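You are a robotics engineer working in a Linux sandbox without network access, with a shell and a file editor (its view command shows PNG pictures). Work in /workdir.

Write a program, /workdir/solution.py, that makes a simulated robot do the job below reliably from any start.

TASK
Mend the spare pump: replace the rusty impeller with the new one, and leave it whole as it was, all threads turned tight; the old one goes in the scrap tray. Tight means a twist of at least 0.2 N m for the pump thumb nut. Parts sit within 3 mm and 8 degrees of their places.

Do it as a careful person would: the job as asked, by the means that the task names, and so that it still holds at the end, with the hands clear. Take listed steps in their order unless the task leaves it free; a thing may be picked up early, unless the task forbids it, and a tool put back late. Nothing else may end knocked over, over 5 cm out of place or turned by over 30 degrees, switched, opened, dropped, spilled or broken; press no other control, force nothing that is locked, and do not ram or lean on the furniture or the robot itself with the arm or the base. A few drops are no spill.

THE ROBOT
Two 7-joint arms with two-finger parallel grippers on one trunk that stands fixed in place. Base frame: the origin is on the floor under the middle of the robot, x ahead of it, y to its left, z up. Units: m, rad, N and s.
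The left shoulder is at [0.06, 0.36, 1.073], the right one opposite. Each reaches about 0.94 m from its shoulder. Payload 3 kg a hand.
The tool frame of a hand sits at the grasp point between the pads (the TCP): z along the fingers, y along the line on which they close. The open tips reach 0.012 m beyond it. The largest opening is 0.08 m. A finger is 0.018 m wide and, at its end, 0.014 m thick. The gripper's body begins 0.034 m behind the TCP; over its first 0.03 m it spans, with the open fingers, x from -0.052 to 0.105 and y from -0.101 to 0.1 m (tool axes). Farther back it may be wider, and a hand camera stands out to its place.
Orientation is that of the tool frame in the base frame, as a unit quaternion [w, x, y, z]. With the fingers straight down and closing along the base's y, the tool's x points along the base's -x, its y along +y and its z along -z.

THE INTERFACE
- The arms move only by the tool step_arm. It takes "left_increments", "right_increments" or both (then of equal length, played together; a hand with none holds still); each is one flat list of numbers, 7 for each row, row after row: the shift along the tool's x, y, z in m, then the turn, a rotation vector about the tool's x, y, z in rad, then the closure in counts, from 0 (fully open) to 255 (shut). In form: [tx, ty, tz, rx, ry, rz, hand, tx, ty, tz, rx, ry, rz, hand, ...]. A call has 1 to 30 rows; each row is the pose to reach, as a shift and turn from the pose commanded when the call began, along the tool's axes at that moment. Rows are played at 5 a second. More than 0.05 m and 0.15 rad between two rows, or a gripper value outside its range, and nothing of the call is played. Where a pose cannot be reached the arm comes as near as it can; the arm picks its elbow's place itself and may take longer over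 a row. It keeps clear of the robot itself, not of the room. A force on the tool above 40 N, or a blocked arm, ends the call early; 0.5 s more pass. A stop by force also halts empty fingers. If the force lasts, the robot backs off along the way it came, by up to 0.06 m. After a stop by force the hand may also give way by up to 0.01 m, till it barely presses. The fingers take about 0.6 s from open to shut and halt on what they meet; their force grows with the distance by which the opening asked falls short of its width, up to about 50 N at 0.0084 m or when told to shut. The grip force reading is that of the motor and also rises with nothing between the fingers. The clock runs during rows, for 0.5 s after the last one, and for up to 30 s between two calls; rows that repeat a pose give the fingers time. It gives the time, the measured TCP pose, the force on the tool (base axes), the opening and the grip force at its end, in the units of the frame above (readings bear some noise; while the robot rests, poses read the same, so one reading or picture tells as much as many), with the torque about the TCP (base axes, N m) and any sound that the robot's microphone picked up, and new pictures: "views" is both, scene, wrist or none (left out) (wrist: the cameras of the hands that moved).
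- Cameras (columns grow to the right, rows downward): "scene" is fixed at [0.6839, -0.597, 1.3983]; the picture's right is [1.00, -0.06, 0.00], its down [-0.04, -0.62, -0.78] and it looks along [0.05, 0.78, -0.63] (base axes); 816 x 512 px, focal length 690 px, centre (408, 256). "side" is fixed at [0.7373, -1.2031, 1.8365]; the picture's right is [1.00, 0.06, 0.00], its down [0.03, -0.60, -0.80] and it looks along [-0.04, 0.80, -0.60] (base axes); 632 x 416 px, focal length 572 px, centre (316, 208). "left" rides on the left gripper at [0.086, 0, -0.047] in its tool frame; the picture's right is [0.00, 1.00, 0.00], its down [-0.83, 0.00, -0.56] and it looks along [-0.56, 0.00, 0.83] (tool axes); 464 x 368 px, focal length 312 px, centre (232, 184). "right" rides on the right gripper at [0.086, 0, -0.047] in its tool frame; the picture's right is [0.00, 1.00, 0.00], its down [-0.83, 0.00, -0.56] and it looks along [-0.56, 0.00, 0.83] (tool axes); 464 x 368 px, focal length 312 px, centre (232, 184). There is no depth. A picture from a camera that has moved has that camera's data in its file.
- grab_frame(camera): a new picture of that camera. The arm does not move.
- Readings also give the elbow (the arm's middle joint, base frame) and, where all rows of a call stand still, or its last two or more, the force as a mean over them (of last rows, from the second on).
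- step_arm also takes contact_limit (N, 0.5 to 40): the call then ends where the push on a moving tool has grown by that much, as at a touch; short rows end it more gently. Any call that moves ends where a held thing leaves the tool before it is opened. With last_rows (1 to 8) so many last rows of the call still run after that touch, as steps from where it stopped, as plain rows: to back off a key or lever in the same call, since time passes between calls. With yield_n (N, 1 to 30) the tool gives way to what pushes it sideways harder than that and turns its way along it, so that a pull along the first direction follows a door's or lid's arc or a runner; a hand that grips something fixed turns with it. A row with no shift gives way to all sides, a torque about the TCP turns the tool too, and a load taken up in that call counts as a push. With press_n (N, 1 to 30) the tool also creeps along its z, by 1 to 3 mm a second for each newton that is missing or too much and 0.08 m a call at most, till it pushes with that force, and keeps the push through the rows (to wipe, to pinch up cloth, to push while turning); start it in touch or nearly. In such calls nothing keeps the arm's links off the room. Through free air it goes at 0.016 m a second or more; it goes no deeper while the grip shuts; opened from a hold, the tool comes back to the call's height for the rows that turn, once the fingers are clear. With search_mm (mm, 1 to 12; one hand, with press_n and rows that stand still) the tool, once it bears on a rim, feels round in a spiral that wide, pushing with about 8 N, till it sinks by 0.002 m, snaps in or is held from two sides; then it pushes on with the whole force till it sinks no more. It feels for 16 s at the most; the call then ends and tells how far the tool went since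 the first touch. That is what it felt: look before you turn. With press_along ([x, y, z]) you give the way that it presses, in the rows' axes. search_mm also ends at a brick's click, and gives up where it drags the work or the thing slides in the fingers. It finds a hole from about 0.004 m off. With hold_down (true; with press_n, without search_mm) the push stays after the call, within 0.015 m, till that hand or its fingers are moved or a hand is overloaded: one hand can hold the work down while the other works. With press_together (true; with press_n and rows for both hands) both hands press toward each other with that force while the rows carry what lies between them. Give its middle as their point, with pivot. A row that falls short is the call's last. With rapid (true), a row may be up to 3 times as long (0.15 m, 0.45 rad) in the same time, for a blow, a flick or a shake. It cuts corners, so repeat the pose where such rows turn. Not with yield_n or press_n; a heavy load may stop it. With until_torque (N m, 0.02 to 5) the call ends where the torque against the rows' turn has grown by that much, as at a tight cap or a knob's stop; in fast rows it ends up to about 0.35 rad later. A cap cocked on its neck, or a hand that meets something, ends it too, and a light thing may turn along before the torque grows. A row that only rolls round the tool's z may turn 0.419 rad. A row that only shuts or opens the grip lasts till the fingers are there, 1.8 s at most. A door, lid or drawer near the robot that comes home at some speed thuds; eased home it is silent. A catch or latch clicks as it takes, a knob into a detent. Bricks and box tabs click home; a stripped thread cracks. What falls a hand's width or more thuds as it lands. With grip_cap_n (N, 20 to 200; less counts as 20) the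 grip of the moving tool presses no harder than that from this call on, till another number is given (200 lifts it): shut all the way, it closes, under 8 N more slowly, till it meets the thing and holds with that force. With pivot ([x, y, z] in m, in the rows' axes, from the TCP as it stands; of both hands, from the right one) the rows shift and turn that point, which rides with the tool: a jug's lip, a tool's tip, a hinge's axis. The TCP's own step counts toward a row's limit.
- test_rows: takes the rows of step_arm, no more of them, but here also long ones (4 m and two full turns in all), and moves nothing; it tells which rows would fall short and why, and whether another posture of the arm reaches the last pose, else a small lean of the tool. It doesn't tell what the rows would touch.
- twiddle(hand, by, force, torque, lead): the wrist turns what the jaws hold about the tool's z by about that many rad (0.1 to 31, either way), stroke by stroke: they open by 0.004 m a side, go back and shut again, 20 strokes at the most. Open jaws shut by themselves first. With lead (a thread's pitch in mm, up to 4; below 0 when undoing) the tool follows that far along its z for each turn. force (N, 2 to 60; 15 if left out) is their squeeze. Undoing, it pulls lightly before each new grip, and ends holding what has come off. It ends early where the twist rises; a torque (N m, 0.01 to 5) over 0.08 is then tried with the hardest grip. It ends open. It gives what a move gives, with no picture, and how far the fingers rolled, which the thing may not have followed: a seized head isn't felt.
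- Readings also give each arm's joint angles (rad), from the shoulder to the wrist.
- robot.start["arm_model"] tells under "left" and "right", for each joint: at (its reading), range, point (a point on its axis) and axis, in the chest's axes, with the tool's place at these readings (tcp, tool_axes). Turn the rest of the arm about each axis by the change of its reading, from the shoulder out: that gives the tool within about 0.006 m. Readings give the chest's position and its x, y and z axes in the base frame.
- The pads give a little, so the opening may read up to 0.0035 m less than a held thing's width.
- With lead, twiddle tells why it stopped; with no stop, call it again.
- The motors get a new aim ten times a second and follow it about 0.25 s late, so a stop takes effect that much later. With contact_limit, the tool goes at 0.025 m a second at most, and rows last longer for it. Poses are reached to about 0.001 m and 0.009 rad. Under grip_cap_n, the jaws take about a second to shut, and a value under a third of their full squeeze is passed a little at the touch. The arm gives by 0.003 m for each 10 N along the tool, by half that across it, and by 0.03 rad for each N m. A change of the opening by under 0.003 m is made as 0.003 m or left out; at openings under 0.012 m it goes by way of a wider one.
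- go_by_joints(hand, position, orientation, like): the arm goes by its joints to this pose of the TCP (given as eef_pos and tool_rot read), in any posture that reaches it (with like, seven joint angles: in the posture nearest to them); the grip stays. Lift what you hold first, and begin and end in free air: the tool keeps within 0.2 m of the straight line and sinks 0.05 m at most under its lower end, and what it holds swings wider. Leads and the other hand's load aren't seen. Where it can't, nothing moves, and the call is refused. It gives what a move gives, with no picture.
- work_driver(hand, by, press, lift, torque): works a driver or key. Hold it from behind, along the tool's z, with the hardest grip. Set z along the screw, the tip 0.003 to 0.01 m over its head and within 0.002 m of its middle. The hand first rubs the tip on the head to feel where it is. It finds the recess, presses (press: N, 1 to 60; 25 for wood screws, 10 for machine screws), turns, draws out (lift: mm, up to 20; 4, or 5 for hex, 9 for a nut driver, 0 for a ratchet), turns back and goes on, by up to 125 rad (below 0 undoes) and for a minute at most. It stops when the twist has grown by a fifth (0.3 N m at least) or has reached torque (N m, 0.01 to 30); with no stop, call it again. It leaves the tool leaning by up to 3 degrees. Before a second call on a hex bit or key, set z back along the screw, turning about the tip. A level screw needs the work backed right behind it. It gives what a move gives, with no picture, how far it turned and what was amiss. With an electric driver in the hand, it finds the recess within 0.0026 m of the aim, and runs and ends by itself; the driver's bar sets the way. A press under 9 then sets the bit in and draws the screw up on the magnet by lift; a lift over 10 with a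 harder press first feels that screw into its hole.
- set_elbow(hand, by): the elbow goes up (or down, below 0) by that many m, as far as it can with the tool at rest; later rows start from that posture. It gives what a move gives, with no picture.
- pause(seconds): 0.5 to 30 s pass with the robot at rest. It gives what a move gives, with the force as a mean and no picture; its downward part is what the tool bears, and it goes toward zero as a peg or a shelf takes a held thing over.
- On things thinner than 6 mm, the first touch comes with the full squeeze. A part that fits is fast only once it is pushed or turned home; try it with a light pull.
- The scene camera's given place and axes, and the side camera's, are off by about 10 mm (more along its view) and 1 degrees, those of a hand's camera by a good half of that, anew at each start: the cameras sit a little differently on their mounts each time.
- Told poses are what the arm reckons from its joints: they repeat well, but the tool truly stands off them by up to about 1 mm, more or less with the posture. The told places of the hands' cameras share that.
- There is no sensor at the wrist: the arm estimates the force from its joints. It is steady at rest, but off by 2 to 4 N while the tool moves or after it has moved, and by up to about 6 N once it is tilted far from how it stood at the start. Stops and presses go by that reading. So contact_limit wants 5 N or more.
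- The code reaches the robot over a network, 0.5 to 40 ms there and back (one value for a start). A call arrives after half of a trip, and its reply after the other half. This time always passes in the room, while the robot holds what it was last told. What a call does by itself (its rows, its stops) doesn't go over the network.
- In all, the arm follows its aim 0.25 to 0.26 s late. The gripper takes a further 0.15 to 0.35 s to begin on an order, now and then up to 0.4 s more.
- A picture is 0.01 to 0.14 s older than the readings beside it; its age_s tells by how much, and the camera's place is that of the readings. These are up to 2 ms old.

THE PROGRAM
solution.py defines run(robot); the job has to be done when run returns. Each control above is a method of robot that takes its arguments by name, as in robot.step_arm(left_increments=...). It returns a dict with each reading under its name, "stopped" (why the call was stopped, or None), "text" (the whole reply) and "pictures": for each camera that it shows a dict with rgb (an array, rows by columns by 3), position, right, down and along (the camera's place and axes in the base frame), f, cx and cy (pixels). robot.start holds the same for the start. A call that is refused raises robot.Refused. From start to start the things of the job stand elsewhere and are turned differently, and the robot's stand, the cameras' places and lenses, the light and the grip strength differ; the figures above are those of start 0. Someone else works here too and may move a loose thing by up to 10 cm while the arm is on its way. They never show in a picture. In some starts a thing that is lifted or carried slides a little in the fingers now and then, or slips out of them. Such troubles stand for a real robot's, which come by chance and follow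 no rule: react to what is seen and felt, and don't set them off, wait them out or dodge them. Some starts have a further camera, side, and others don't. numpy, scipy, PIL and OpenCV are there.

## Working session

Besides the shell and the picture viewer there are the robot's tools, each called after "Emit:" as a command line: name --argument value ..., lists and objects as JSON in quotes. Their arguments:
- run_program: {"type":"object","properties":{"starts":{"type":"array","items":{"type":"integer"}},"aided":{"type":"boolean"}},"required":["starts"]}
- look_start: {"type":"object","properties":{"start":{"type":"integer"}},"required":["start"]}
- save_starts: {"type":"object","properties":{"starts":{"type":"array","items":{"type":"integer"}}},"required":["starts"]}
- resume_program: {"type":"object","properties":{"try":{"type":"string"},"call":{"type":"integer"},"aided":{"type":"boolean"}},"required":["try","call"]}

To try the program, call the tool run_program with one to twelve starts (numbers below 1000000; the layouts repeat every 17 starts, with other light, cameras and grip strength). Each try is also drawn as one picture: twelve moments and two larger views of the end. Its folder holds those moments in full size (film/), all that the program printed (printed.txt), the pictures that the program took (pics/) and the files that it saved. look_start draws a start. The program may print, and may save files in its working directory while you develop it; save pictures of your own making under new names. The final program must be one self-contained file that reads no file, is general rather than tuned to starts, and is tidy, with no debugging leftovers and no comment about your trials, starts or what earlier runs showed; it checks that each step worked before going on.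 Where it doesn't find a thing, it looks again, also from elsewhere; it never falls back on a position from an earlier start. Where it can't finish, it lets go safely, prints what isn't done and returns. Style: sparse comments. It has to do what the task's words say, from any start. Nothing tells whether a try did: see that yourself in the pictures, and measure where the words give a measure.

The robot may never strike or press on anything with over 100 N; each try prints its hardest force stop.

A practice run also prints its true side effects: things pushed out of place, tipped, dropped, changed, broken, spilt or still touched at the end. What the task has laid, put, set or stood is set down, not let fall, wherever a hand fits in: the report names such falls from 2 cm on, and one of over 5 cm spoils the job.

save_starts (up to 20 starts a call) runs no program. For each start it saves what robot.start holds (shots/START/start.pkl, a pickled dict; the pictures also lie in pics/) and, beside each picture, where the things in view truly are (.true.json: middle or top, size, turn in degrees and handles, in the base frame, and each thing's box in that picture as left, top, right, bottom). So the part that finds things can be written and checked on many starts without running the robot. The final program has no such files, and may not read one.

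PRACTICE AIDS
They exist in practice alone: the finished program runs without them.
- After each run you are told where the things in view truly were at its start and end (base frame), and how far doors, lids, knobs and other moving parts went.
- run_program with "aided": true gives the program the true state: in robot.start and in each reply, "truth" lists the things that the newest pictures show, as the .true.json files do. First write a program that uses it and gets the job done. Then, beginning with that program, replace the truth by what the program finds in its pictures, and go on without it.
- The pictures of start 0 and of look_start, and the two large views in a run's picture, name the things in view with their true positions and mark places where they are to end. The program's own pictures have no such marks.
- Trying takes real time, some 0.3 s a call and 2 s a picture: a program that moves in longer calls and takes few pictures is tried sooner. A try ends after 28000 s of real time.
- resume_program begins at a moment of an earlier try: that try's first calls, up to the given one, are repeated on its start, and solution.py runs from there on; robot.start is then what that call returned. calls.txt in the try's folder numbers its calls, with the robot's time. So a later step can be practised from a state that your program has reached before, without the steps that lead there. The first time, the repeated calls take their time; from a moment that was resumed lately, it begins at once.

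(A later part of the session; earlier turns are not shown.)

Emit:
run_program --starts '[1,2,12,0]' --aided true

```text
start 1: the program ran to its end; ended at 520 s after 350 calls; force stops 0; side effects: none; picture: runs/018_start1/film.png
truly, at the start (base frame, m): new impeller middle [0.56, -0.119, 0.758], turned -129.0 degrees; clear pump cover middle [0.74, -0.095, 0.812], turned -45.0 degrees; pump thumb nut middle [0.773, -0.062, 0.809], turned -45.0 degrees; pump thumb nut middle [0.676, -0.088, 0.809], turned -45.0 degrees; pump thumb nut middle [0.747, -0.159, 0.809], turned -45.0 degrees; rusty impeller middle [0.732, -0.103, 0.791], turned -45.0 degrees; scrap top [0.566, 0.099, 0.744], turned -45.0 degrees; scrap tray middle [0.566, 0.099, 0.755], turned -45.0 degrees; leaflet middle [0.855, 0.139, 0.873], turned -46.0 degrees
truly, at the end (base frame, m): new impeller middle [0.56, -0.119, 0.758], turned -129.0 degrees; clear pump cover middle [0.739, -0.095, 0.812], turned -45.0 degrees; pump thumb nut middle [0.837, -0.102, 0.748], turned 13.0 degrees; pump thumb nut middle [0.658, -0.108, 0.759], turned -64.0 degrees; pump thumb nut middle [0.825, -0.307, 0.748], turned -142.0 degrees; rusty impeller middle [0.732, -0.103, 0.791], turned -45.0 degrees; scrap top [0.566, 0.099, 0.744], turned -45.0 degrees
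0 
72 nut ([133, -51, 6], 180) ! 88 pick_up Misfit('the thumb nut 1 has to be stood upright first')
! 108 pick_up Misfit('the thumb nut 1 has to be stood upright first')
ok 68 
132 nut ([243, -141, 7], 0) ok 10 
152 nut ([173, -101, 6], 180) ! 168 pick_up Misfit('the thumb nut 1 has to be stood upright first')
! 188 pick_up Misfit('the thumb nut 1 has to be stood upright first')
ok 70 1 
241 nut ([-50, -56, 18], 94) ! 251 pick_up Trouble('no hand can get at the thumb nut 2')
FAIL no hand can get at the thumb nut 2 2 
277 nut ([73, 74, 7], 0) ok 10 ! 287 pick_up Trouble('no hand can get at the thumb nut 3')
Stopped: no hand can get at the thumb nut 3. Not done: 3; 4; 5; 6; 7; 8; 9; 10

start 2: the program crashed; ended at 187 s after 168 calls; force stops 0; side effects: none; picture: runs/018_start2/film.png
truly, at the start (base frame, m): new impeller middle [0.596, -0.216, 0.758], turned -163.0 degrees; clear pump cover middle [0.669, -0.095, 0.812], turned -45.0 degrees; pump thumb nut middle [0.702, -0.062, 0.809], turned -45.0 degrees; pump thumb nut middle [0.605, -0.088, 0.809], turned -45.0 degrees; pump thumb nut middle [0.676, -0.159, 0.809], turned -45.0 degrees; rusty impeller middle [0.661, -0.103, 0.791], turned -45.0 degrees; scrap top [0.495, 0.099, 0.744], turned -45.0 degrees; scrap tray middle [0.495, 0.099, 0.755], turned -45.0 degrees; leaflet middle [0.796, 0.118, 0.873], turned -44.0 degrees
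truly, at the end (base frame, m): new impeller middle [0.596, -0.216, 0.758], turned -163.0 degrees; clear pump cover middle [0.669, -0.095, 0.812], turned -45.0 degrees; pump thumb nut middle [0.702, -0.062, 0.809], turned -45.0 degrees; pump thumb nut middle [0.605, -0.088, 0.809], turned -45.0 degrees; pump thumb nut middle [0.838, -0.298, 0.747], turned -178.0 degrees; rusty impeller middle [0.661, -0.103, 0.791], turned -45.0 degrees; scrap top [0.495, 0.099, 0.744], turned -45.0 degrees; blue end cap middle [1.015, -0.393, 0.752], turned -45.0 degrees; steel top platen middle [0.933, -0.495, 0.77], turned -45.0 degrees; clear pressure barrel middle [1.096, -0.46, 0.806], turned -45.0 degrees; orange core sleeve middle [0.997, -0.573, 0.792], turned -45.0 degrees; leaflet middle [0.796, 0.118, 0.873], turned -44.0 degrees
0 
72 nut ([130, -27, 8], 0) ok 10 
92 nut ([264, -15, 7], 180) Traceback (most recent call last):
  File "<frozen runpy>", line 203, in _run_module_as_main
  File "<frozen runpy>", line 88, in _run_code
  File "solution.py", line 1469, in run
    try: _real_run(_Spy(robot))
         ~~~~~~~~~^^^^^^^^^^^^^
  File "solution.py", line 1345, in run
    steps[0][1]()
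    ~~~~~~~~~~~^^
  File "solution.py", line 1455, in g
    if "_EXPERIMENT" in globals(): _EXPERIMENT(self, k)
                                   ~~~~~~~~~~~^^^^^^^^^
  File "solution.py", line 1510, in _EXPERIMENT
    if part.askew or part.foot > bench.origin[2] + 0.004: job.deliver(part)
                                                          ~~~~~~~~~~~^^^^^^
  File "solution.py", line 1518, in <lambda>
    Job.deliver = lambda self, part, *a: None if part in self.gone else _deliver(self, part, *a)
                                                                        ~~~~~~~~^^^^^^^^^^^^^^^^
  File "solution.py", line 1114, in deliver
    self.fetch(part, onward)
    ~~~~~~~~~~^^^^^^^^^^^^^^
  File "solution.py", line 1101, in fetch
    self.pick_up(part, onward)
    ~~~~~~~~~~~~^^^^^^^^^^^^^^
  File "solution.py", line 1402, in g
    try: r = f(self, *a, **k)
             ~^^^^^^^^^^^^^^^
  File "solution.py", line 1042, in pick_up
    self.find(part, [arm.look()] * flat)
                    ~~~~~~~~~~~~~^~~~~~
TypeError: can't multiply sequence by non-int of type 'numpy.bool'

start 12: the program ran to its end; ended at 152 s after 145 calls; force stops 0; side effects: none; picture: runs/018_start12/film.png
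truly, at the start (base frame, m): new impeller middle [0.635, -0.277, 0.758], turned -123.0 degrees; clear pump cover middle [0.669, -0.095, 0.812], turned -45.0 degrees; pump thumb nut middle [0.702, -0.062, 0.809], turned -45.0 degrees; pump thumb nut middle [0.605, -0.088, 0.809], turned -45.0 degrees; pump thumb nut middle [0.676, -0.159, 0.809], turned -45.0 degrees; rusty impeller middle [0.661, -0.103, 0.791], turned -45.0 degrees; scrap top [0.495, 0.099, 0.744], turned -45.0 degrees; leaflet middle [0.847, 0.045, 0.873], turned -40.0 degrees; scrap tray middle [0.495, 0.099, 0.755], turned -45.0 degrees
truly, at the end (base frame, m): new impeller middle [0.635, -0.277, 0.758], turned -123.0 degrees; clear pump cover middle [0.669, -0.095, 0.812], turned -45.0 degrees; pump thumb nut middle [0.702, -0.062, 0.809], turned -45.0 degrees; pump thumb nut middle [0.605, -0.088, 0.809], turned -45.0 degrees; pump thumb nut middle [0.623, -0.162, 0.748], turned 44.0 degrees; rusty impeller middle [0.661, -0.103, 0.791], turned -45.0 degrees; scrap top [0.495, 0.099, 0.744], turned -45.0 degrees
0 
72 nut ([16, -68, 8], 3) ok 10 ! 82 pick_up Trouble('no hand can get at the thumb nut 1')
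Stopped: no hand can get at the thumb nut 1. Not done: 1; 2; 3; 4; 5; 6; 7; 8; 9; 10

start 0: the program ran to its end; ended at 720 s after 526 calls; force stops 0; side effects: none; picture: runs/018_start0/film.png
truly, at the start (base frame, m): new impeller middle [0.777, -0.11, 0.758], turned -174.0 degrees; clear pump cover middle [0.74, 0.047, 0.812], turned -45.0 degrees; pump thumb nut middle [0.773, 0.08, 0.809], turned -45.0 degrees; pump thumb nut middle [0.676, 0.054, 0.809], turned -45.0 degrees; pump thumb nut middle [0.747, -0.017, 0.809], turned -45.0 degrees; rusty impeller middle [0.732, 0.039, 0.791], turned -45.0 degrees; scrap top [0.566, 0.24, 0.744], turned -45.0 degrees; scrap tray middle [0.566, 0.24, 0.755], turned -45.0 degrees
truly, at the end (base frame, m): new impeller middle [0.777, -0.11, 0.758], turned -174.0 degrees; clear pump cover middle [0.706, 0.017, 0.819], turned 117.0 degrees; pump thumb nut middle [0.753, 0.253, 0.748], turned 14.0 degrees; pump thumb nut middle [0.648, 0.03, 0.751], turned -66.0 degrees; pump thumb nut middle [0.713, -0.025, 0.754], turned -85.0 degrees; rusty impeller middle [0.732, 0.039, 0.791], turned -45.0 degrees; scrap top [0.566, 0.24, 0.744], turned -45.0 degrees; scrap tray middle [0.566, 0.24, 0.755], turned -45.0 degrees; leaflet middle [0.914, 0.251, 0.873], turned -46.0 degrees
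0 
72 nut ([32, -59, 14], 0) ! 141 pick_up Trouble('no hand can get at the thumb nut 1')
FAIL no hand can get at the thumb nut 1 1 
167 nut ([-53, -65, 11], 45) ! 177 pick_up Trouble('no hand can get at the thumb nut 2')
FAIL no hand can get at the thumb nut 2 2 
204 nut ([21, 21, 73], 39) ! 220 pick_up Misfit('the thumb nut 3 has to be stood upright first')
ok 40 
244 nut ([-161, -103, 8], 0) ok 10 
264 nut ([32, -59, 14], 0) ! 282 pick_up Trouble('no hand can get at the thumb nut 3')
FAIL no hand can get at the thumb nut 3 3 
290 cover ([-3, -34, 79], 22) ! 466 pick_up Trouble('no hand can get at the cover')
FAIL no hand can get at the cover
```

```bash
cd /workdir && ls && wc -l src/* && cat build.py && cat lg.sh && ls runs | tail -20
```

```text
build.py
dev
exp
lg.sh
mont.py
pics
pr.sh
runs
shots
solution.py
src
src_v1
start0
tmp
util.py
  226 src/a_view.py
  168 src/b_parts.py
  125 src/c_arm.py
  183 src/d_bench.py
  647 src/e_job.py
  121 src/z_dev.py
 1470 total
import sys,glob,base64,zlib,re
# build.py [final] [resume=FOLDER:STEP] [stop=K] [exp=FILE]
o=dict(a.split('=') if '=' in a else (a,1) for a in sys.argv[1:])
s=''.join(open(f).read() for f in sorted(glob.glob('src/[a-y]_*.py')))
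if 'final' not in o:
    d=open('src/z_dev.py').read()
    if 'resume' in o:
        f,k=o['resume'].split(':')
        d=d.replace('_RESUME = None',f"_RESUME = {k}, {base64.b64encode(zlib.compress(open(f'runs/{f}/state{k}.pkl','rb').read()))!r}")
        print([l for l in open(f'runs/{f}/log.txt') if l.startswith(f'#### step {k} ')])
    if 'stop' in o: d=d.replace('_STOP = None',f"_STOP = {o['stop']}")
    s+=d+(open(o['exp']).read() if 'exp' in o else '')
open('solution.py','w').write(s); compile(s,'s','exec'); print(s.count('\n'),'lines')
#!/bin/bash
# lg.sh RUN FROM TO
awk -v a=$2 -v b=$3 '/^  [0-9]+ /{n=$1} n>=a && n<=b' runs/$1/log.txt | sed 's/in row \([0-9]*\) ([a-z]* hand): /r\1 /; s/the force on the tool changed.*/CONTACT/; s/contact_limit/cl/; s/grip_cap_n/g/; s/ step / /; s/  */ /g; s/\[ /[/g; s/ \]/]/g' | cut -c1-${4:-170}
014_start2
015_start11
015_start14
015_start15
016_start0
016_start11
016_start15
016_start9
017_start0
017_start1
017_start12
017_start13
017_start16
017_start2
017_start4
017_start7
018_start0
018_start1
018_start12
018_start2
```

```bash
cd /workdir && cat src/a_view.py src/b_parts.py
```

```text
"""Replace the rusty impeller of the spare pump with the new one."""
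from collections import namedtuple
from contextlib import suppress
from functools import partial
from itertools import chain, combinations, product

import cv2
import numpy as np
from scipy import ndimage
from scipy.optimize import least_squares
from scipy.spatial.transform import Rotation as Rot

PI = np.pi
UP = np.array([0.0, 0.0, 1.0])
USUAL_BENCH_HEIGHT = 0.74
PITCH = 0.00125
THREAD = 0.0076


class Trouble(Exception):
    """A step cannot be finished."""


class Lost(Trouble):
    """The held thing has left the fingers."""


class Misfit(Trouble):
    """The held thing does not go into its place."""


def wrap(angle, period=2 * PI):
    return (angle + period / 2) % period - period / 2


def about_z(angle):
    c, s = np.cos(angle), np.sin(angle)
    return np.array([[c, -s, 0.0], [s, c, 0.0], [0.0, 0.0, 1.0]])


def heading(angle):
    return np.array([np.cos(angle), np.sin(angle), 0.0])


def at(point, z):
    return np.array([point[0], point[1], z])


def apart(a, b):
    return np.hypot(a[0] - b[0], a[1] - b[1])


def ramp(value, low, high):
    return np.clip((value - low) / (high - low), 0, 1)


def ring(radius, z, count=36, middle=(0.0, 0.0)):
    a = np.arange(count) * 2 * PI / count
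    return np.c_[middle[0] + radius * np.cos(a), middle[1] + radius * np.sin(a), np.full(count, z)]


def line(a, b, count):
    return np.linspace(a, b, count)


class Camera:
    """A camera's offset on its mount and its colour cast, both learnt from pictures."""

    def __init__(self):
        self.mount = np.zeros(6)
        self.cast = None


class View:
    def __init__(self, picture, camera):
        self.camera = camera
        self.f = picture["f"]
        self.centre = np.array([picture["cx"], picture["cy"]]) - 0.5
        self.told_place = np.array(picture["position"], float)
        self.told_axes = np.array([picture[k] for k in ("right", "down", "along")], float).T
        self.aim(camera.mount)
        rgb = cv2.GaussianBlur(np.asarray(picture["rgb"], np.float32), (0, 0), 0.7)
        log = np.log(rgb + 8)
        red, blue = log[..., 0] - log[..., 1], log[..., 2] - log[..., 1]
        cast = camera.cast
        if cast is None:
            cast, share = self.bench_tint(red, blue, rgb[..., 1])
            if share > 0.15:
                camera.cast = cast
        red, blue = red - cast[0], blue - cast[1]
        light = log.mean(axis=2)
        glare = ramp(-blue, 0.17, 0.27) * ramp(light, 5.0, 5.25)
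        brass = np.maximum(ramp(red - blue, 0.4, 0.8) * ramp(-blue - 0.9 * red, -0.06, 0.14), glare)
        green = ramp(-red, 0.02, 0.06) * ramp(red, -0.3, -0.22) * ramp(-blue, 0.02, 0.06) * ramp(blue, -0.3, -0.22)
        plain = ramp(red, -0.07, -0.03) * ramp(-abs(red - blue), -0.4, -0.3) * (1 - glare)
        self.maps = {
            "light": light,
            "green": green,
            "other": 1 - green,
            "brass": brass,
            "plain": plain,
            "pale": plain * ramp(light, 4.2, 4.5),
            "blue": ramp(blue - red, 0.2, 0.4) * ramp(blue, 0.08, 0.2),
            "red": ramp(red, 0.6, 0.85) * ramp(blue, -0.4, -0.25),
            "rust": ramp(red, 0.18, 0.32) * ramp(red + blue, -0.1, 0.05) * ramp(-red, -0.9, -0.7),
            "colour": np.sqrt(rgb),
        }

    @staticmethod
    def bench_tint(red, blue, green):
        """How far the bench's colour is from its plain green, and how much of the picture it fills."""
        likely = (red + blue < -0.12) & (red < 0.02) & (red > -0.45) & (blue < 0.1) & (blue > -0.4) & (green > 50) & (green < 240)
        if likely.mean() < 0.02:
            return np.zeros(2, np.float32), 0.0
        counts, r, b = np.histogram2d(red[likely], blue[likely], 60, [[-0.5, 0.1], [-0.45, 0.15]])
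        i, j = np.unravel_index(ndimage.gaussian_filter(counts, 1.5).argmax(), counts.shape)
        share = np.mean(np.hypot(red - r[i] - 0.005, blue - b[j] - 0.005) < 0.05)
        return np.float32([r[i] + 0.105, b[j] + 0.115]), share

    def aim(self, mount):
        self.place = self.told_place + self.told_axes @ mount[:3]
        self.axes = self.told_axes @ Rot.from_rotvec(mount[3:]).as_matrix()

    def project(self, points):
        local = (points - self.place) @ self.axes
        return self.centre + self.f * local[..., :2] / np.maximum(local[..., 2:], 1e-3)

    def sample(self, kind, pixels, outside=np.nan):
        image = self.maps[kind]
        grid = np.clip(pixels, -9, 9999).astype(np.float32).reshape(len(pixels), -1, 2)
        values = cv2.remap(image, grid, None, cv2.INTER_LINEAR, borderValue=(outside,) * 4)
        return values.reshape(pixels.shape[:-1] + image.shape[2:])

    def share(self, kind, points):
        return float(self.sample(kind, self.project(points), 0.0).mean())


class Edge:
    """A model edge: `kind` lies inside it (outside with sign -1); kind None is a thin dark line.

    The points run anticlockwise on a top face (underside with face -1), or are a cloud whose outline is meant (face 0).
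    """

    def __init__(self, points, kind, sign=1, face=1, weight=1.0):
        self.points, self.kind, self.sign, self.face, self.weight = points, kind, sign, face, weight

    def shows(self, view, place, axes):
        return self.face * ((view.place - place) @ axes[:, 2] - self.points[0, 2]) >= 0

    def trace(self, view, place, axes):
        pixels = view.project(place + self.points @ axes.T)
        if not self.face:
            normals = ring(1, 0, 40)[:, :2]
            outer = (pixels @ normals.T).argmax(axis=0)
            return self.points[outer], pixels[outer], normals
        along = np.gradient(pixels, axis=0)
        along /= np.linalg.norm(along, axis=1, keepdims=True) + 1e-9
        return self.points, pixels, along[:, ::-1] * [-self.face, self.face]

    def response(self, view, pixels, normals, reach):
        steps = np.arange(-2 * reach - 4, 2 * reach + 5) / 2
        lines = pixels[:, None] + steps[:, None] * normals[:, None]
        if self.kind is None:
            light = view.sample("light", lines)
            strength = 6 * (np.minimum(light[:, :-8], light[:, 8:]) - light[:, 4:-4])
        else:
            colour = view.sample("colour", lines)
            strength = np.linalg.norm(colour[:, 5:-3] - colour[:, 3:-5], axis=2)
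            if self.sign:
                inner = view.sample(self.kind, lines)
                strength *= ramp(self.sign * (inner[:, :-8] - inner[:, 8:]), 0, 0.1 if self.kind == "light" else 0.4)
        return steps[4:-4], np.nan_to_num(strength).clip(0)

    def match(self, view, place, axes, reach):
        """Model points, the edge pixels found for them, the edge normals and a weight for each."""
        points, pixels, normals = self.trace(view, place, axes)
        steps, strength = self.response(view, pixels, normals, reach)
        left, mid, right = strength[:, :-2], strength[:, 1:-1], strength[:, 2:]
        appeal = np.tanh(mid) * np.exp(-(steps[1:-1] / reach) ** 2) * ((mid >= left) & (mid > right))
        rows, best = np.arange(len(points)), appeal.argmax(axis=1)
        left, mid, right = left[rows, best], mid[rows, best], right[rows, best]
        shift = steps[best + 1] + 0.25 * (right - left) / np.maximum(2 * mid - left - right, 1e-6)
        weight = ramp(mid, 0.15, 0.6) * (appeal[rows, best] > 0)
        return points, pixels + np.clip(shift, -reach, reach)[:, None] * normals, normals, weight * self.weight


def match_all(view, edges, place, axes, reach):
    matches = [e.match(view, place, axes, reach) for e in edges if e.shows(view, place, axes)]
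    return [np.concatenate(column) for column in zip(*matches)]


def misses(view, matches, place, axes):
    points, pixels, normals, _ = matches
    return ((view.project(place + points @ axes.T) - pixels) * normals).sum(axis=1)


def agreement(view, matches, place, axes):
    return float(np.mean((matches[3] > 0.1) & (abs(misses(view, matches, place, axes)) < 1.0)))


def scan(view, marks, middle, span, cell, yaws=(0.0,)):
    """Score a pattern of colour marks at every place of a grid; gives places, scores and yaws."""
    n = int(span / cell)
    pad = int(max(np.hypot(*m[1][:, :2].T).max() for m in marks) / cell) + 1
    steps = np.arange(-n - pad, n + pad + 1) * cell
    grid = middle + np.stack(np.meshgrid(steps, steps, [0.0], indexing="ij"), axis=-1)[:, :, 0]
    layers = [weight * view.sample(kind, view.project(grid + UP * points[0, 2]), 0.25) for kind, points, weight in marks]
    scores = np.zeros((len(yaws), 2 * n + 1, 2 * n + 1), np.float32)
    for score, yaw in zip(scores, yaws):
        for layer, (_, points, _) in zip(layers, marks):
            cells = np.rint(points @ about_z(yaw).T / cell).astype(int) + pad
            score += sum(layer[i:i + 2 * n + 1, j:j + 2 * n + 1] for i, j, _ in cells) / len(cells)
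    return grid[pad:-pad, pad:-pad].reshape(-1, 3), scores.max(axis=0).ravel(), np.asarray(yaws)[scores.argmax(axis=0).ravel()]


def best_of(places, scores, yaws):
    k = scores.argmax()
    return places[k], float(scores[k]), float(yaws[k])


def peaks(places, scores, spacing, most):
    found = []
    while len(found) < most and (scores > 0).any():
        found.append(places[scores.argmax()])
        scores = scores * (np.linalg.norm(places - found[-1], axis=1) > spacing)
    return found


def polygon(corners, count):
    return np.vstack([line(a, b, count + 2)[1:-1] for a, b in zip(corners, np.roll(corners, -1, axis=0))])


def rectangle(x0, x1, y0, y1, z, count):
    return polygon(np.array([[x0, y0, z], [x1, y0, z], [x1, y1, z], [x0, y1, z]]), count)


def rings(*sizes, count=90, middle=(0.0, 0.0)):
    return np.vstack([ring(radius, z, count, middle) for radius, z in sizes])


def vane(k, aside=0.0):
    radius = np.linspace(0.015, 0.031, 10)
    angle = k * PI / 3 + 1.1 * np.log(radius / 0.01287)
    across = angle + np.arctan(1.1) - PI / 2
    return np.c_[radius * np.cos(angle) + aside * np.cos(across), radius * np.sin(angle) + aside * np.sin(across), np.full(10, 0.0141)]


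def impeller(colour):
    disc = Edge(rings((0.0328, 0.0005), (0.0328, 0.003), count=120), colour, face=0)
    bore = Edge(polygon(ring(0.0051, 0.036, 6) @ about_z(PI / 6).T, 5), colour, -1)
    return Shape(
        marks=[(colour, rings((0.013, 0.006), (0.027, 0.006), count=16), 1.0), (colour, ring(0.042, 0.006, 24), -1.0)],
        edges=[disc, bore] + [Edge(vane(k, side * 0.001)[::side], "light", weight=0.6) for k in range(6) for side in (1, -1)],
        hull=[disc, Edge(rings((0.0092, 0.014), (0.0092, 0.0355)), colour, 0, 0, 0.5),
              Edge(ring(0.0047, 0.036, 20), colour, -1), Edge(ring(0.0047, 0, 20), "light", -1, -1)],
        round=1, period=PI / 3, sure=0.43, bulk=rings((0.033, 0), (0.016, 0), (0.033, 0.003), (0.031, 0.014), (0.009, 0.036), count=24),
        tiers=[(0.033, 0.015), (0.0095, 0.036)], core=(0.025, 0.008), grip=0.033, width=0.0184, seat=0.033)


# A part's origin is the middle of its underside; the pump's lies on the bench under its shaft.
# `marks` and `edges` show on an upright part, the first `round` edges whatever its turn; `hull` shows any way up.
# A fit counts from quality `sure` on. `tiers` and `core` are radii and heights: of the bulk, and of a ball of its colour.
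Shape = namedtuple("Shape", "marks edges hull round period sure bulk tiers core grip width seat")
Fit = namedtuple("Fit", "place axes quality")
STUDS = [0.058 * heading(a) for a in np.radians([330, 210, 90])]
STUD_TOP = 0.079
NUT_BODY = rings((0.0075, 0.0), (0.0134, 0.0063), (0.0134, 0.0138), (0.0124, 0.0148))
NUT_EDGES = [Edge(NUT_BODY, "brass", face=0), Edge(ring(0.0041, 0.015, 20), "light", -1)]
NUT = Shape(
    marks=[("brass", ring(0.009, 0.01, 12), 1.0), ("brass", ring(0.021, 0.01, 16), -1.0)],
    edges=NUT_EDGES, hull=NUT_EDGES + [Edge(ring(0.0041, 0.0, 20), "light", -1, -1)],
    round=2, period=None, sure=0.64, bulk=NUT_BODY[::4],
    tiers=[(0.0135, 0.015)], core=(0.012, 0.0105), grip=0.0155, width=0.026, seat=0.062)
INLET = [Edge(ring(0.0118, 0.0395), "light", -1), Edge(rings((0.018, 0.01), (0.018, 0.0395)), "plain", face=0)]
COVER = Shape(
    marks=[("plain", ring(0.015, 0.0395, 12), 0.5), ("plain", ring(0.015, 0.012, 12), 0.5),
           ("other", ring(0.034, 0.026, 16), -0.5), ("other", ring(0.075, 0.0, 16), -0.2)],
    edges=INLET + [Edge(ring(0.0042, 0.0101, 16, s), "light", -1) for s in STUDS] + [Edge(ring(0.0061, 0.0101, 16, s), "plain") for s in STUDS],
    hull=[INLET[0], Edge(INLET[1].points, "plain", 0, 0), Edge(ring(0.0118, 0.01), "light", -1, -1)],
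    round=2, period=2 * PI / 3, sure=0.62, bulk=rings((0.069, 0), (0.05, 0), (0.032, 0), (0.014, 0), count=30),
    tiers=[(0.069, 0.01), (0.018, 0.04)], core=(0.019, 0.025), grip=0.03, width=0.0357, seat=0.052)
NEW, RUSTY = impeller("brass"), impeller("rust")

TRAY_MARKS = [("red", rectangle(-0.061, 0.061, -0.051, 0.051, 0.028, 8), 0.7),
              ("red", rectangle(-0.04, 0.04, -0.03, 0.03, 0.015, 3), 0.3),
              ("red", rectangle(-0.071, 0.071, -0.061, 0.061, 0.028, 8), -0.3)]
PUMP_MARKS = [("brass", np.vstack([ring(0.007, 0.075, 3, s) for s in STUDS]), 0.3),
              ("brass", line([0.09, 0.03, 0.04], [0.105, 0.03, 0.04], 3), 0.1),
              ("blue", ring(0.043, 0.045, 12), 0.25),
              ("plain", rectangle(-0.135, -0.075, -0.01, 0.025, 0.025, 2), 0.15),
              ("green", rectangle(-0.18, 0.14, -0.085, 0.095, 0.0, 5), 0.2),
              ("pale", rectangle(-0.18, 0.14, -0.085, 0.095, 0.0, 5), -0.2)]
THREE_NUTS = [("brass", np.vstack([ring(0.009, 0.077, 8, s) for s in STUDS]), 1.0),
              ("brass", np.vstack([ring(0.019, 0.074, 8, s) for s in STUDS]), -0.5)]
PUMP_EDGES = ([Edge(NUT_BODY + at(s, NUT.seat), "brass", face=0) for s in STUDS]
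              + [Edge(ring(0.0118, 0.0915), "light", -1), Edge(ring(0.018, 0.0915), "light"), Edge(ring(0.0414, 0.052, 60), None)])
# Plate, motor, outlet, housing and studs, each as x, y, half length, half width, corner radius and height.
PUMP_BLOCKS = ([(-0.039, -0.001, 0.109, 0.059, 0, 0.006), (-0.1, 0.01, 0.05, 0.023, 0, 0.056), (0.072, 0.03, 0.041, 0.014, 0, 0.056),
                (0, 0, 0, 0, 0.048, 0.052)] + [(*s[:2], 0, 0, *size) for s in STUDS for size in ((0.011, 0.052), (0.004, STUD_TOP))])


def fit(views, edges, place, axes, slack, reaches=(5, 3, 2), frame=np.eye(3)):
    """Shift and turn a model, each way about as far as its slack, till its edges lie on the pictures'."""
    slack = np.array(slack, float)
    free = slack > 0

    def pose(x):
        change = np.zeros(6)
        change[free] = x * slack[free]
        return place + frame @ change[:3], Rot.from_rotvec(frame @ change[3:]).as_matrix() @ axes

    def all_misses(pose):
        return np.concatenate([misses(view, matches, *pose) for view, matches in zip(views, found)])

    x, unit = np.zeros(free.sum()), np.eye(free.sum())
    for reach in reaches:
        found = [match_all(view, edges, *pose(x), reach) for view in views]
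        weight, miss = np.concatenate([matches[3] for matches in found]), all_misses(pose(x))
        slopes = np.array([all_misses(pose(x + 0.01 * u)) - miss for u in unit]) / 0.01
        for _ in range(8):
            weighted = slopes * 65 * len(views) / len(miss) * weight ** 2 / (1 + (4 * miss / reach) ** 2)
            step = np.linalg.solve(weighted @ slopes.T + unit, -weighted @ miss - x)
            x, miss = x + step, miss + step @ slopes
    return Fit(*pose(x), float(np.mean((weight > 0.1) & (abs(miss) < 1.0))))


def best_fit(fits):
    return max(fits, key=lambda f: f.quality)


def yaw_of(axes):
    return np.arctan2(axes[1, 0], axes[0, 0])


def tilt_of(axes):
    return np.arccos(np.clip(axes[2, 2], -1, 1))


def best_turn(views, shape, place, axes):
    def strength(turned):
        return sum(np.tanh(e.response(view, *e.trace(view, place, turned)[1:], 1)[1].max(axis=1)).sum()
                   for e in shape.edges[shape.round:] for view in views)

    return max((axes @ about_z(turn) for turn in np.arange(0, shape.period, 0.001 / shape.tiers[0][0])), key=strength)


def fit_upright(view, shape, place, rise=0.0005):
    """Fit an upright part that stands about here."""
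    starts = place + np.vstack([[0, 0, 0], ring(0.004, 0, 4)])
    found = best_fit(fit([view], shape.edges[:shape.round], p, np.eye(3), (0.01, 0.01, rise, 0, 0, 0), (8, 4, 2)) for p in starts)
    if shape.period is None:
        return found
    return fit([view], shape.edges, found.place, best_turn([view], shape, *found[:2]), (0.005, 0.005, rise, 0, 0, 0.1), (3, 2, 2))


def fit_any_way_up(views, shape, middle):
    """Fit a part whose bulk lies about here."""
    slack = (0.02, 0.02, 0.02, 0.6, 0.6, 0)
    tries = [Rot.from_rotvec(np.radians(tilt) * heading(2 * PI * k / count)).as_matrix()
             for tilt, count in ((0, 1), (40, 6), (90, 8), (135, 6), (180, 1)) for k in range(count)]
    rough = [fit(views, shape.hull, middle - shape.core[1] * axes[:, 2], axes, slack, (14, 8, 4), axes) for axes in tries]
    rough.sort(key=lambda f: -f.quality)
    return best_fit(fit(views, shape.hull, f.place, f.axes, slack, (8, 4, 2, 2), f.axes) for f in rough[:4])


def match_pump(view, origin, yaw):
    place, _, yaw = best_of(*scan(view, THREE_NUTS, origin, 0.03, 0.0015, yaw + np.radians(np.arange(-6, 7, 2))))
    starts = [place + share * (view.place - place - 0.077 * UP) for share in (0, -0.06, 0.06)]
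    place, axes, quality = best_fit(fit([view], PUMP_EDGES, p, about_z(yaw), (0.02, 0.02, 0.02, 0, 0, 0.1), (6, 3, 2)) for p in starts)
    return match_all(view, PUMP_EDGES, place, axes, 2) if quality > 0.5 else None


def calibrate(sightings, origin, yaw):
    """Fit the camera's mount and the pump's place on the bench to several views of the closed pump."""
    views = [view for view, _ in sightings]
    found = [matches for _, matches in sightings]
    spread = np.array([0.005, 0.005, 0.01, 0.008, 0.008, 0.012, 0.1, 0.1, 0.5])

    def pump(x):
        change = x * spread
        for view in views:
            view.aim(change[:6])
        return origin + at(change[6:8], 0), about_z(yaw + change[8])

    def residuals(x):
        pose = pump(x)
        return np.concatenate([misses(v, m, *pose) * m[3] for v, m in zip(views, found)] + [x])

    x = least_squares(residuals, np.zeros(9)).x
    for _ in range(2):
        x = least_squares(residuals, x, loss="soft_l1", f_scale=0.5).x
        found = [match_all(v, PUMP_EDGES, *pump(x), 2) for v in views]
    views[0].camera.mount = (x * spread)[:6]
    return pump(x)[0], yaw + x[8] * spread[8]
```

```bash
cd /workdir && cat src/c_arm.py src/d_bench.py
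```

```text
# The hand points down; `yaw` is the way its camera looks, and `lean` tips the fingers that way.
Pose = namedtuple("Pose", "place yaw lean")
HAND_CAMERA = np.array([0.086, 0.0, -0.047])


def raised(pose, by):
    return pose._replace(place=pose.place + by * UP)


def tool_axes(yaw, lean):
    yaw, lean = np.broadcast_arrays(yaw, lean)
    c, s, upright, tipped = np.cos(yaw), np.sin(yaw), np.cos(lean), np.sin(lean)
    rows = [[-upright * c, -s, tipped * c], [-upright * s, c, tipped * s], [-tipped, 0 * c, -upright]]
    return np.moveaxis(np.array(rows), (0, 1), (-2, -1))


def along(poses, step, turn):
    """Evenly spaced poses on the way through the given ones, without the first."""
    table = np.array([[*p.place, p.yaw, p.lean] for p in poses])
    change = np.diff(table, axis=0)
    rows = np.r_[0, np.cumsum(np.maximum(np.linalg.norm(change[:, :3], axis=1) / step, np.hypot(*change[:, 3:].T) / turn) + 1e-9)]
    even = np.linspace(0, rows[-1], int(rows[-1]) + 2)[1:]
    return [Pose(r[:3], r[3], r[4]) for r in np.array([np.interp(even, rows, column) for column in table.T]).T]


class Arm:
    def __init__(self, robot, name):
        self.robot, self.name, self.reply = robot, name, robot.start
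        self.side = 1 if name == "left" else -1
        self.shoulder = np.array(robot.start["chest position"]) + [0.06, 0.36 * self.side, 0]
        self.rest = Pose(self.shoulder + [0.33, 0.12 * self.side, 0.05], 0.0, 0.0)
        self.camera = Camera()
        self.pump = None
        self.opening = 0.08
        self.ordered = self.place, self.axes
        self.pose = self.measured()

    @property
    def place(self):
        return np.array(self.reply[self.name + "_eef_pos"], float)

    @property
    def axes(self):
        return Rot.from_quat(np.roll(self.reply[self.name + "_tool_rot"], -1)).as_matrix()

    @property
    def width(self):
        return self.reply[self.name + "_gripper_width"]

    def bearing(self, place):
        return np.arctan2(place[..., 1] - self.shoulder[1], place[..., 0] - self.shoulder[0])

    def measured(self):
        axes = self.axes
        rough = self.bearing(self.place) + self.side * self.reply[self.name + "_joint angles"][6]
        return Pose(self.place, rough + wrap(np.arctan2(-axes[0, 1], axes[1, 1]) - rough), np.arctan2(-axes[2, 0], -axes[2, 2]))

    def reaches(self, pose, spare=0.0):
        fingers = tool_axes(pose.yaw, pose.lean)[..., 2]
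        wrist = pose.place - 0.207 * fingers - self.shoulder
        ahead = (wrist * fingers).sum(axis=-1)
        aside = np.sqrt((wrist ** 2).sum(axis=-1) - ahead ** 2) - 0.088
        roll = self.side * (pose.yaw - self.bearing(pose.place))
        return (np.hypot(ahead, aside) < 0.707 - spare) & (aside > 0.2) & (roll > -3.4) & (roll < 1.85)

    def nearest(self, pose):
        """The pose, shifted as far as it takes to bring it within reach."""
        bearing = self.bearing(pose.place)
        outward = 1 if apart(pose.place, self.shoulder) < 0.5 else -1
        for _ in range(80):
            if self.reaches(pose._replace(yaw=bearing + np.clip(pose.yaw - bearing, -1.5, 1.5)), 0.01):
                break
            pose = pose._replace(place=pose.place + 0.01 * outward * heading(bearing) + 0.005 * UP * (pose.place[2] < 1.0))
        return pose

    def play(self, steps, **options):
        """Play (pose, opening) rows, where no pose means standing still; tells why they were stopped."""
        for first in range(0, len(steps), 30):
            place, axes = origin, frame = self.ordered
            rows = []
            for pose, opening in steps[first:first + 30]:
                if pose is not None:
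                    self.pose, place, axes = pose, pose.place, tool_axes(pose.yaw, pose.lean)
                rows += [*frame.T @ (place - origin), *Rot.from_matrix(frame.T @ axes).as_rotvec(), round(255 * max(0, 1 - opening / 0.08))]
                self.opening = opening
            self.reply = self.robot.step_arm(**{self.name + "_increments": [round(float(v), 7) for v in rows]}, **options)
            stopped = self.reply["stopped"]
            self.ordered = place, axes
            if stopped and "row's line" in stopped:
                way = place - origin
                place = origin + way * np.clip((self.place - origin) @ way / (way @ way + 1e-12), 0, 1)
                self.ordered, self.pose = (place, axes), self.pose._replace(place=place)
            elif stopped or "press_n" in options or np.linalg.norm(self.place - place) > 0.006:
                self.ordered, self.pose = (self.place, self.axes), self.measured()
            if stopped:
                return stopped
        return None

    def move(self, pose, step=0.02, turn=0.14, **options):
        return self.play([(p, self.opening) for p in along([self.pose, pose], step, turn)], **options)

    def trim(self):
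        """In free air, take up most of the gap between the pose asked for and the pose reached."""
        place, axes = self.ordered
        twist = Rot.from_matrix(self.axes @ axes.T).as_rotvec()
        self.ordered = place + 0.7 * (self.place - place), Rot.from_rotvec(0.5 * twist).as_matrix() @ axes

    def fingers(self, opening, **options):
        self.play([(None, opening)], **options)

    def lower(self, pose, beyond):
        """Go down gently to the pose, and a little beyond, till the hand bears; tells how far above the pose it is."""
        for _ in range(3):
            before = self.place[2]
            stopped = self.move(raised(pose, -beyond), 0.003, contact_limit=6)
            if "force" not in (stopped or "") or self.place[2] < pose.place[2] + 0.0015 or self.place[2] > before - 0.001:
                break
        return self.place[2] - pose.place[2]

    def look(self):
        """A picture whose camera place is reckoned from the tool's, so that the two share their errors."""
        picture = self.robot.grab_frame(camera=self.name)["pictures"][self.name]
        return View({**picture, "position": self.place + self.axes @ HAND_CAMERA}, self.camera)


HAND_BODY = np.vstack([[[x, y, -0.034] for x in (-0.04, -0.02, 0, 0.02, 0.04) for y in np.linspace(-0.101, 0.101, 13)],
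                       [[x, y, z] for x, z in ((-0.052, -0.034), (0.058, -0.034), (0.075, -0.035), (0.098, -0.051), (0.12, -0.085))
                        for y in (-0.03, -0.01, 0.01, 0.03)],
                       rectangle(-0.04, 0.04, -0.101, 0.101, -0.075, 7), rings((0.06, -0.11), (0.1, -0.17), (0.1, -0.24), count=16)])
YAWS = np.radians(np.arange(-270, 271, 7.5))
LEANS = (0.0, 0.08, 0.16, 0.24, 0.32, -0.15, -0.3, -0.5)
STEEP_LEANS = (-1.0, -0.85, -0.7, -0.5, -0.25, 0.0, 0.25, 0.45, 0.61, 0.75)
WORK_SPAN = 0.42
CELL = 0.01
GRID = np.stack(np.meshgrid(np.arange(-0.5, 0.5, CELL), np.arange(-0.4, 0.3, CELL), [0.0], indexing="ij"), axis=-1)[:, :, 0]


def finger_points(opening):
    return np.array([[x, side * (opening / 2 + out), z] for x in (-0.009, 0.009) for side in (1, -1)
                     for out, z in ((0, 0.012), (0.014, 0.012), (0.02, -0.011), (0.026, -0.034))])


def carried(points, pose):
    return np.asarray(pose.place)[..., None, :] + points @ np.swapaxes(tool_axes(pose.yaw, pose.lean), -1, -2)


class Part:
    def __init__(self, name, shape, home=(0.0, 0.0), fitted=True):
        self.name, self.shape, self.fitted = name, shape, fitted
        self.home = at(home, shape.seat)
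        self.place, self.axes = None, np.eye(3)

    @property
    def askew(self):
        return tilt_of(self.axes) > 0.14

    @property
    def middle(self):
        return self.place + self.shape.core[1] * self.axes[:, 2]

    @property
    def foot(self):
        return self.place[2] + (self.shape.bulk @ self.axes[2]).min()

    def note(self, found):
        """Take over a fit, in the one of its like-looking turns that is nearest to the turn known."""
        axes = found.axes if tilt_of(found.axes) > 0.07 else about_z(yaw_of(found.axes))
        turn = yaw_of(axes.T @ self.axes)
        self.place, self.axes = found.place, axes @ about_z(turn - wrap(turn, self.shape.period or PI))

    def grasp(self, yaws, lean, lift=0.0):
        """The poses in which fingers fit on the part, how far each is from square on it, and the widths that they meet."""
        axes, axis = tool_axes(yaws, lean), self.axes[:, 2]
        skew, widths = abs(axes[..., 1] @ axis), np.full(np.shape(yaws), self.shape.width)
        if self.shape is NUT:
            tips = 0.012 * np.cos(lean) + 0.009 * abs(np.sin(lean)) + (0.0012 if self.askew else 0.0035)
            place = at(self.middle, max(self.middle[2], self.foot + tips + lift * (axis[2] > -0.5)))
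            skew, widths = np.minimum(skew, np.sqrt(abs(1 - skew ** 2))), np.where(skew > 0.7, 0.015, widths)
        elif axis[2] > 0:
            place = self.place + (self.shape.grip + 0.003 * min(1.0, 2 * abs(lean))) * axis
        else:
            place, widths = self.place + 0.002 * axis - 0.004 * axes[..., 2], widths * 0 + 2 * self.shape.tiers[0][0]
        return Pose(place + 0 * axes[..., 2], yaws, lean), skew, widths


class Bench:
    """Where things stand, and where the hand has room."""

    def __init__(self, parts):
        self.parts = parts
        self.origin = self.yaw = self.tray = self.leaflet = None
        self.bare = np.zeros(GRID.shape[:2], bool)
        self.taken = []

    def spot(self, local):
        return self.origin + np.asarray(local) @ about_z(self.yaw).T

    def local(self, place):
        return (place - self.origin) @ about_z(self.yaw)

    def set_pump(self, origin, yaw):
        self.origin, self.yaw = origin, yaw
        for part in self.parts:
            if part.fitted:
                part.place, part.axes = self.spot(part.home), about_z(yaw)

    def chart(self, view):
        self.bare |= view.sample("green", view.project(self.spot(GRID)), 0.0) > 0.6

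    def find_leaflet(self, view):
        """The leaflet leans back from a line behind the pump."""
        ys = np.arange(0.07, 0.3, 0.003)
        strip = np.stack(np.meshgrid(np.linspace(-0.15, 0.15, 31), ys, [0.0]), axis=-1)[:, :, 0]
        pixels = view.project(self.spot(strip))
        pale, green = (view.sample(kind, pixels, 0.0).mean(axis=1) for kind in ("pale", "green"))
        self.leaflet = ys[np.argmin(np.cumsum(pale - 0.5 * green - 0.05))]

    def decoys(self, part):
        """Middles and radii of the other things that have this part's colour."""
        colour = part.shape.marks[0][0]
        others = [p for p in self.parts if p is not part and p.place is not None and p.shape.marks[0][0] == colour]
        outlet = [(self.spot([0.098, 0.03, 0.04]), 0.016)] if colour == "brass" else []
        return [(p.middle, p.shape.core[0] + 0.003) for p in others] + outlet

    def lumps(self, views, part, near):
        """Places in space where all the pictures have the part's colour, the likeliest first."""
        colour, radius = part.shape.marks[0][0], part.shape.core[0]
        marks = [(colour, ring(0.65 * radius, 0, 10), 1.0), (colour, ring(1.7 * radius, 0, 14), -0.5)]
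        layers = [[scan(view, marks, at(near, self.origin[2] + height), 0.15, 0.003) for view in views] for height in np.arange(0.006, 0.115, 0.005)]
        places = np.vstack([layer[0][0] for layer in layers])
        scores = np.concatenate([np.mean([scores for _, scores, _ in layer], axis=0) for layer in layers])
        scores[self.gaps(places, part, 1.0) < 0.004] = 0
        for middle, size in self.decoys(part):
            scores[np.linalg.norm(places - middle, axis=1) < size] = 0
        return peaks(places, scores - 0.3, 1.5 * radius, 6)

    def blocks(self, skip):
        floor = self.origin[2]
        beyond = [(side * (WORK_SPAN + 0.5), 0, 0.5, 0.3, 0, 0.1) for side in (1, -1)]
        blocks = [(*self.spot([x, y, 0])[:2], self.yaw, *size, floor + top) for x, y, *size, top in PUMP_BLOCKS + beyond]
        if self.tray:
            for x, y, *size in ((0.063, 0, 0, 0.053), (-0.063, 0, 0, 0.053), (0, 0.053, 0.063, 0), (0, -0.053, 0.063, 0)):
                blocks.append((*(self.tray[0] + about_z(self.tray[1]) @ [x, y, 0])[:2], self.tray[1], *size, 0.003, floor + 0.03))
        for part in self.parts:
            if part is not skip and part.place is not None:
                blocks += [(*part.place[:2], 0, 0, 0, radius, part.place[2] + top) for radius, top in part.shape.tiers]
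        return blocks

    def gaps(self, points, skip=None, over=0.0):
        """How far each point is from the things that stand more than `over` high on the bench."""
        x, y, z = np.moveaxis(points, -1, 0)
        height = z - self.origin[2]
        gaps = np.maximum(0.9 * ((self.leaflet or 0.08) - self.local(points)[..., 1]) + 0.44 * height, height - 0.28)
        for bx, by, yaw, length, width, radius, top in self.blocks(skip):
            if top > self.origin[2] + over:
                c, s = np.cos(yaw), np.sin(yaw)
                flat = np.hypot((abs(c * (x - bx) + s * (y - by)) - length).clip(0), (abs(c * (y - by) - s * (x - bx)) - width).clip(0)) - radius
                gaps = np.minimum(gaps, np.hypot(flat.clip(0), (z - top).clip(0)))
        return gaps

    def room(self, pose, part, width=None):
        """The hand's clearance while it takes or leaves the part in these poses; with a width, that of its fingers too."""
        body = carried(HAND_BODY, pose)
        room = self.gaps(body, part).min(axis=-1)
        if width:
            fingers = carried(finger_points(width + 0.012), pose)
            room = np.minimum(room, 0.003 + self.gaps(fingers, part, 0.008).min(axis=-1)) * (self.gaps(fingers, part).min(axis=-1) > 0.0005)
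        return room * (body[..., 2].min(axis=-1) > self.origin[2] + 0.0003)

    def effort(self, arm, pose, part, width=None):
        room = self.room(pose, part, width)
        effort = 0.1 * abs(pose.yaw - arm.bearing(pose.place)) + 40 * (0.02 - room).clip(0) + (0.3 if part.askew else 2) * abs(pose.lean)
        return np.where(arm.reaches(pose) & (room > 0.004), effort + 0.1 * ~arm.reaches(pose, 0.01), np.inf)

    def free_spots(self, part, keep=None):
        """Bare places on the bench, each with how much it lacks of the room that the part would like."""
        places = self.spot(GRID)
        gaps = self.gaps(places, part)
        if self.tray:
            gaps = np.minimum(gaps, np.linalg.norm(places - self.tray[0], axis=-1) - 0.06)
        explained = (gaps < 0.035) & ndimage.binary_closing(self.bare | (gaps <= 0), iterations=3)
        edge = ndimage.distance_transform_edt(np.pad(ndimage.median_filter(self.bare | explained, 3), 1))[1:-1, 1:-1] * CELL
        for place, size in self.taken + ([keep] if keep else []):
            gaps = np.minimum(gaps, np.linalg.norm(places - place, axis=-1) - size)
        radius = part.shape.tiers[0][0]
        lack = (max(radius + 0.015, 0.05) - gaps).clip(0) + (0.09 - edge).clip(0)
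        usable = (gaps > radius + 0.008) & (edge > 0.04)
        return places[usable], lack[usable]

    def way(self, start, goal, points, held):
        """Poses from start to goal that pass over whatever stands between; a held thing is kept low."""
        poses = [start] + along([start, goal], 0.012, 0.1)
        places, yaws, leans = (np.array(column) for column in zip(*poses))
        heights = places[:, 2]
        if held:
            heights[1:-1] = heights.min()
        for _ in range(120):
            swept = carried(points, Pose(places, yaws, leans))
            tight = (self.gaps(swept, held).min(axis=1) < (0.011 if held else 0.016)) | (swept[..., 2].min(axis=1) < self.origin[2] + 0.011)
            if not tight.any():
                break
            heights[ndimage.binary_dilation(tight)] += 0.004
        heights[:] = np.minimum(np.maximum.accumulate(heights), np.maximum.accumulate(heights[::-1])[::-1])
        for i, j in combinations(range(0 if held else len(heights)), 2):
            heights[i:j + 1] = np.maximum(heights[i:j + 1], np.linspace(heights[i], heights[j], j - i + 1))
        return [Pose(*p) for p in zip(places, yaws, leans)]
```

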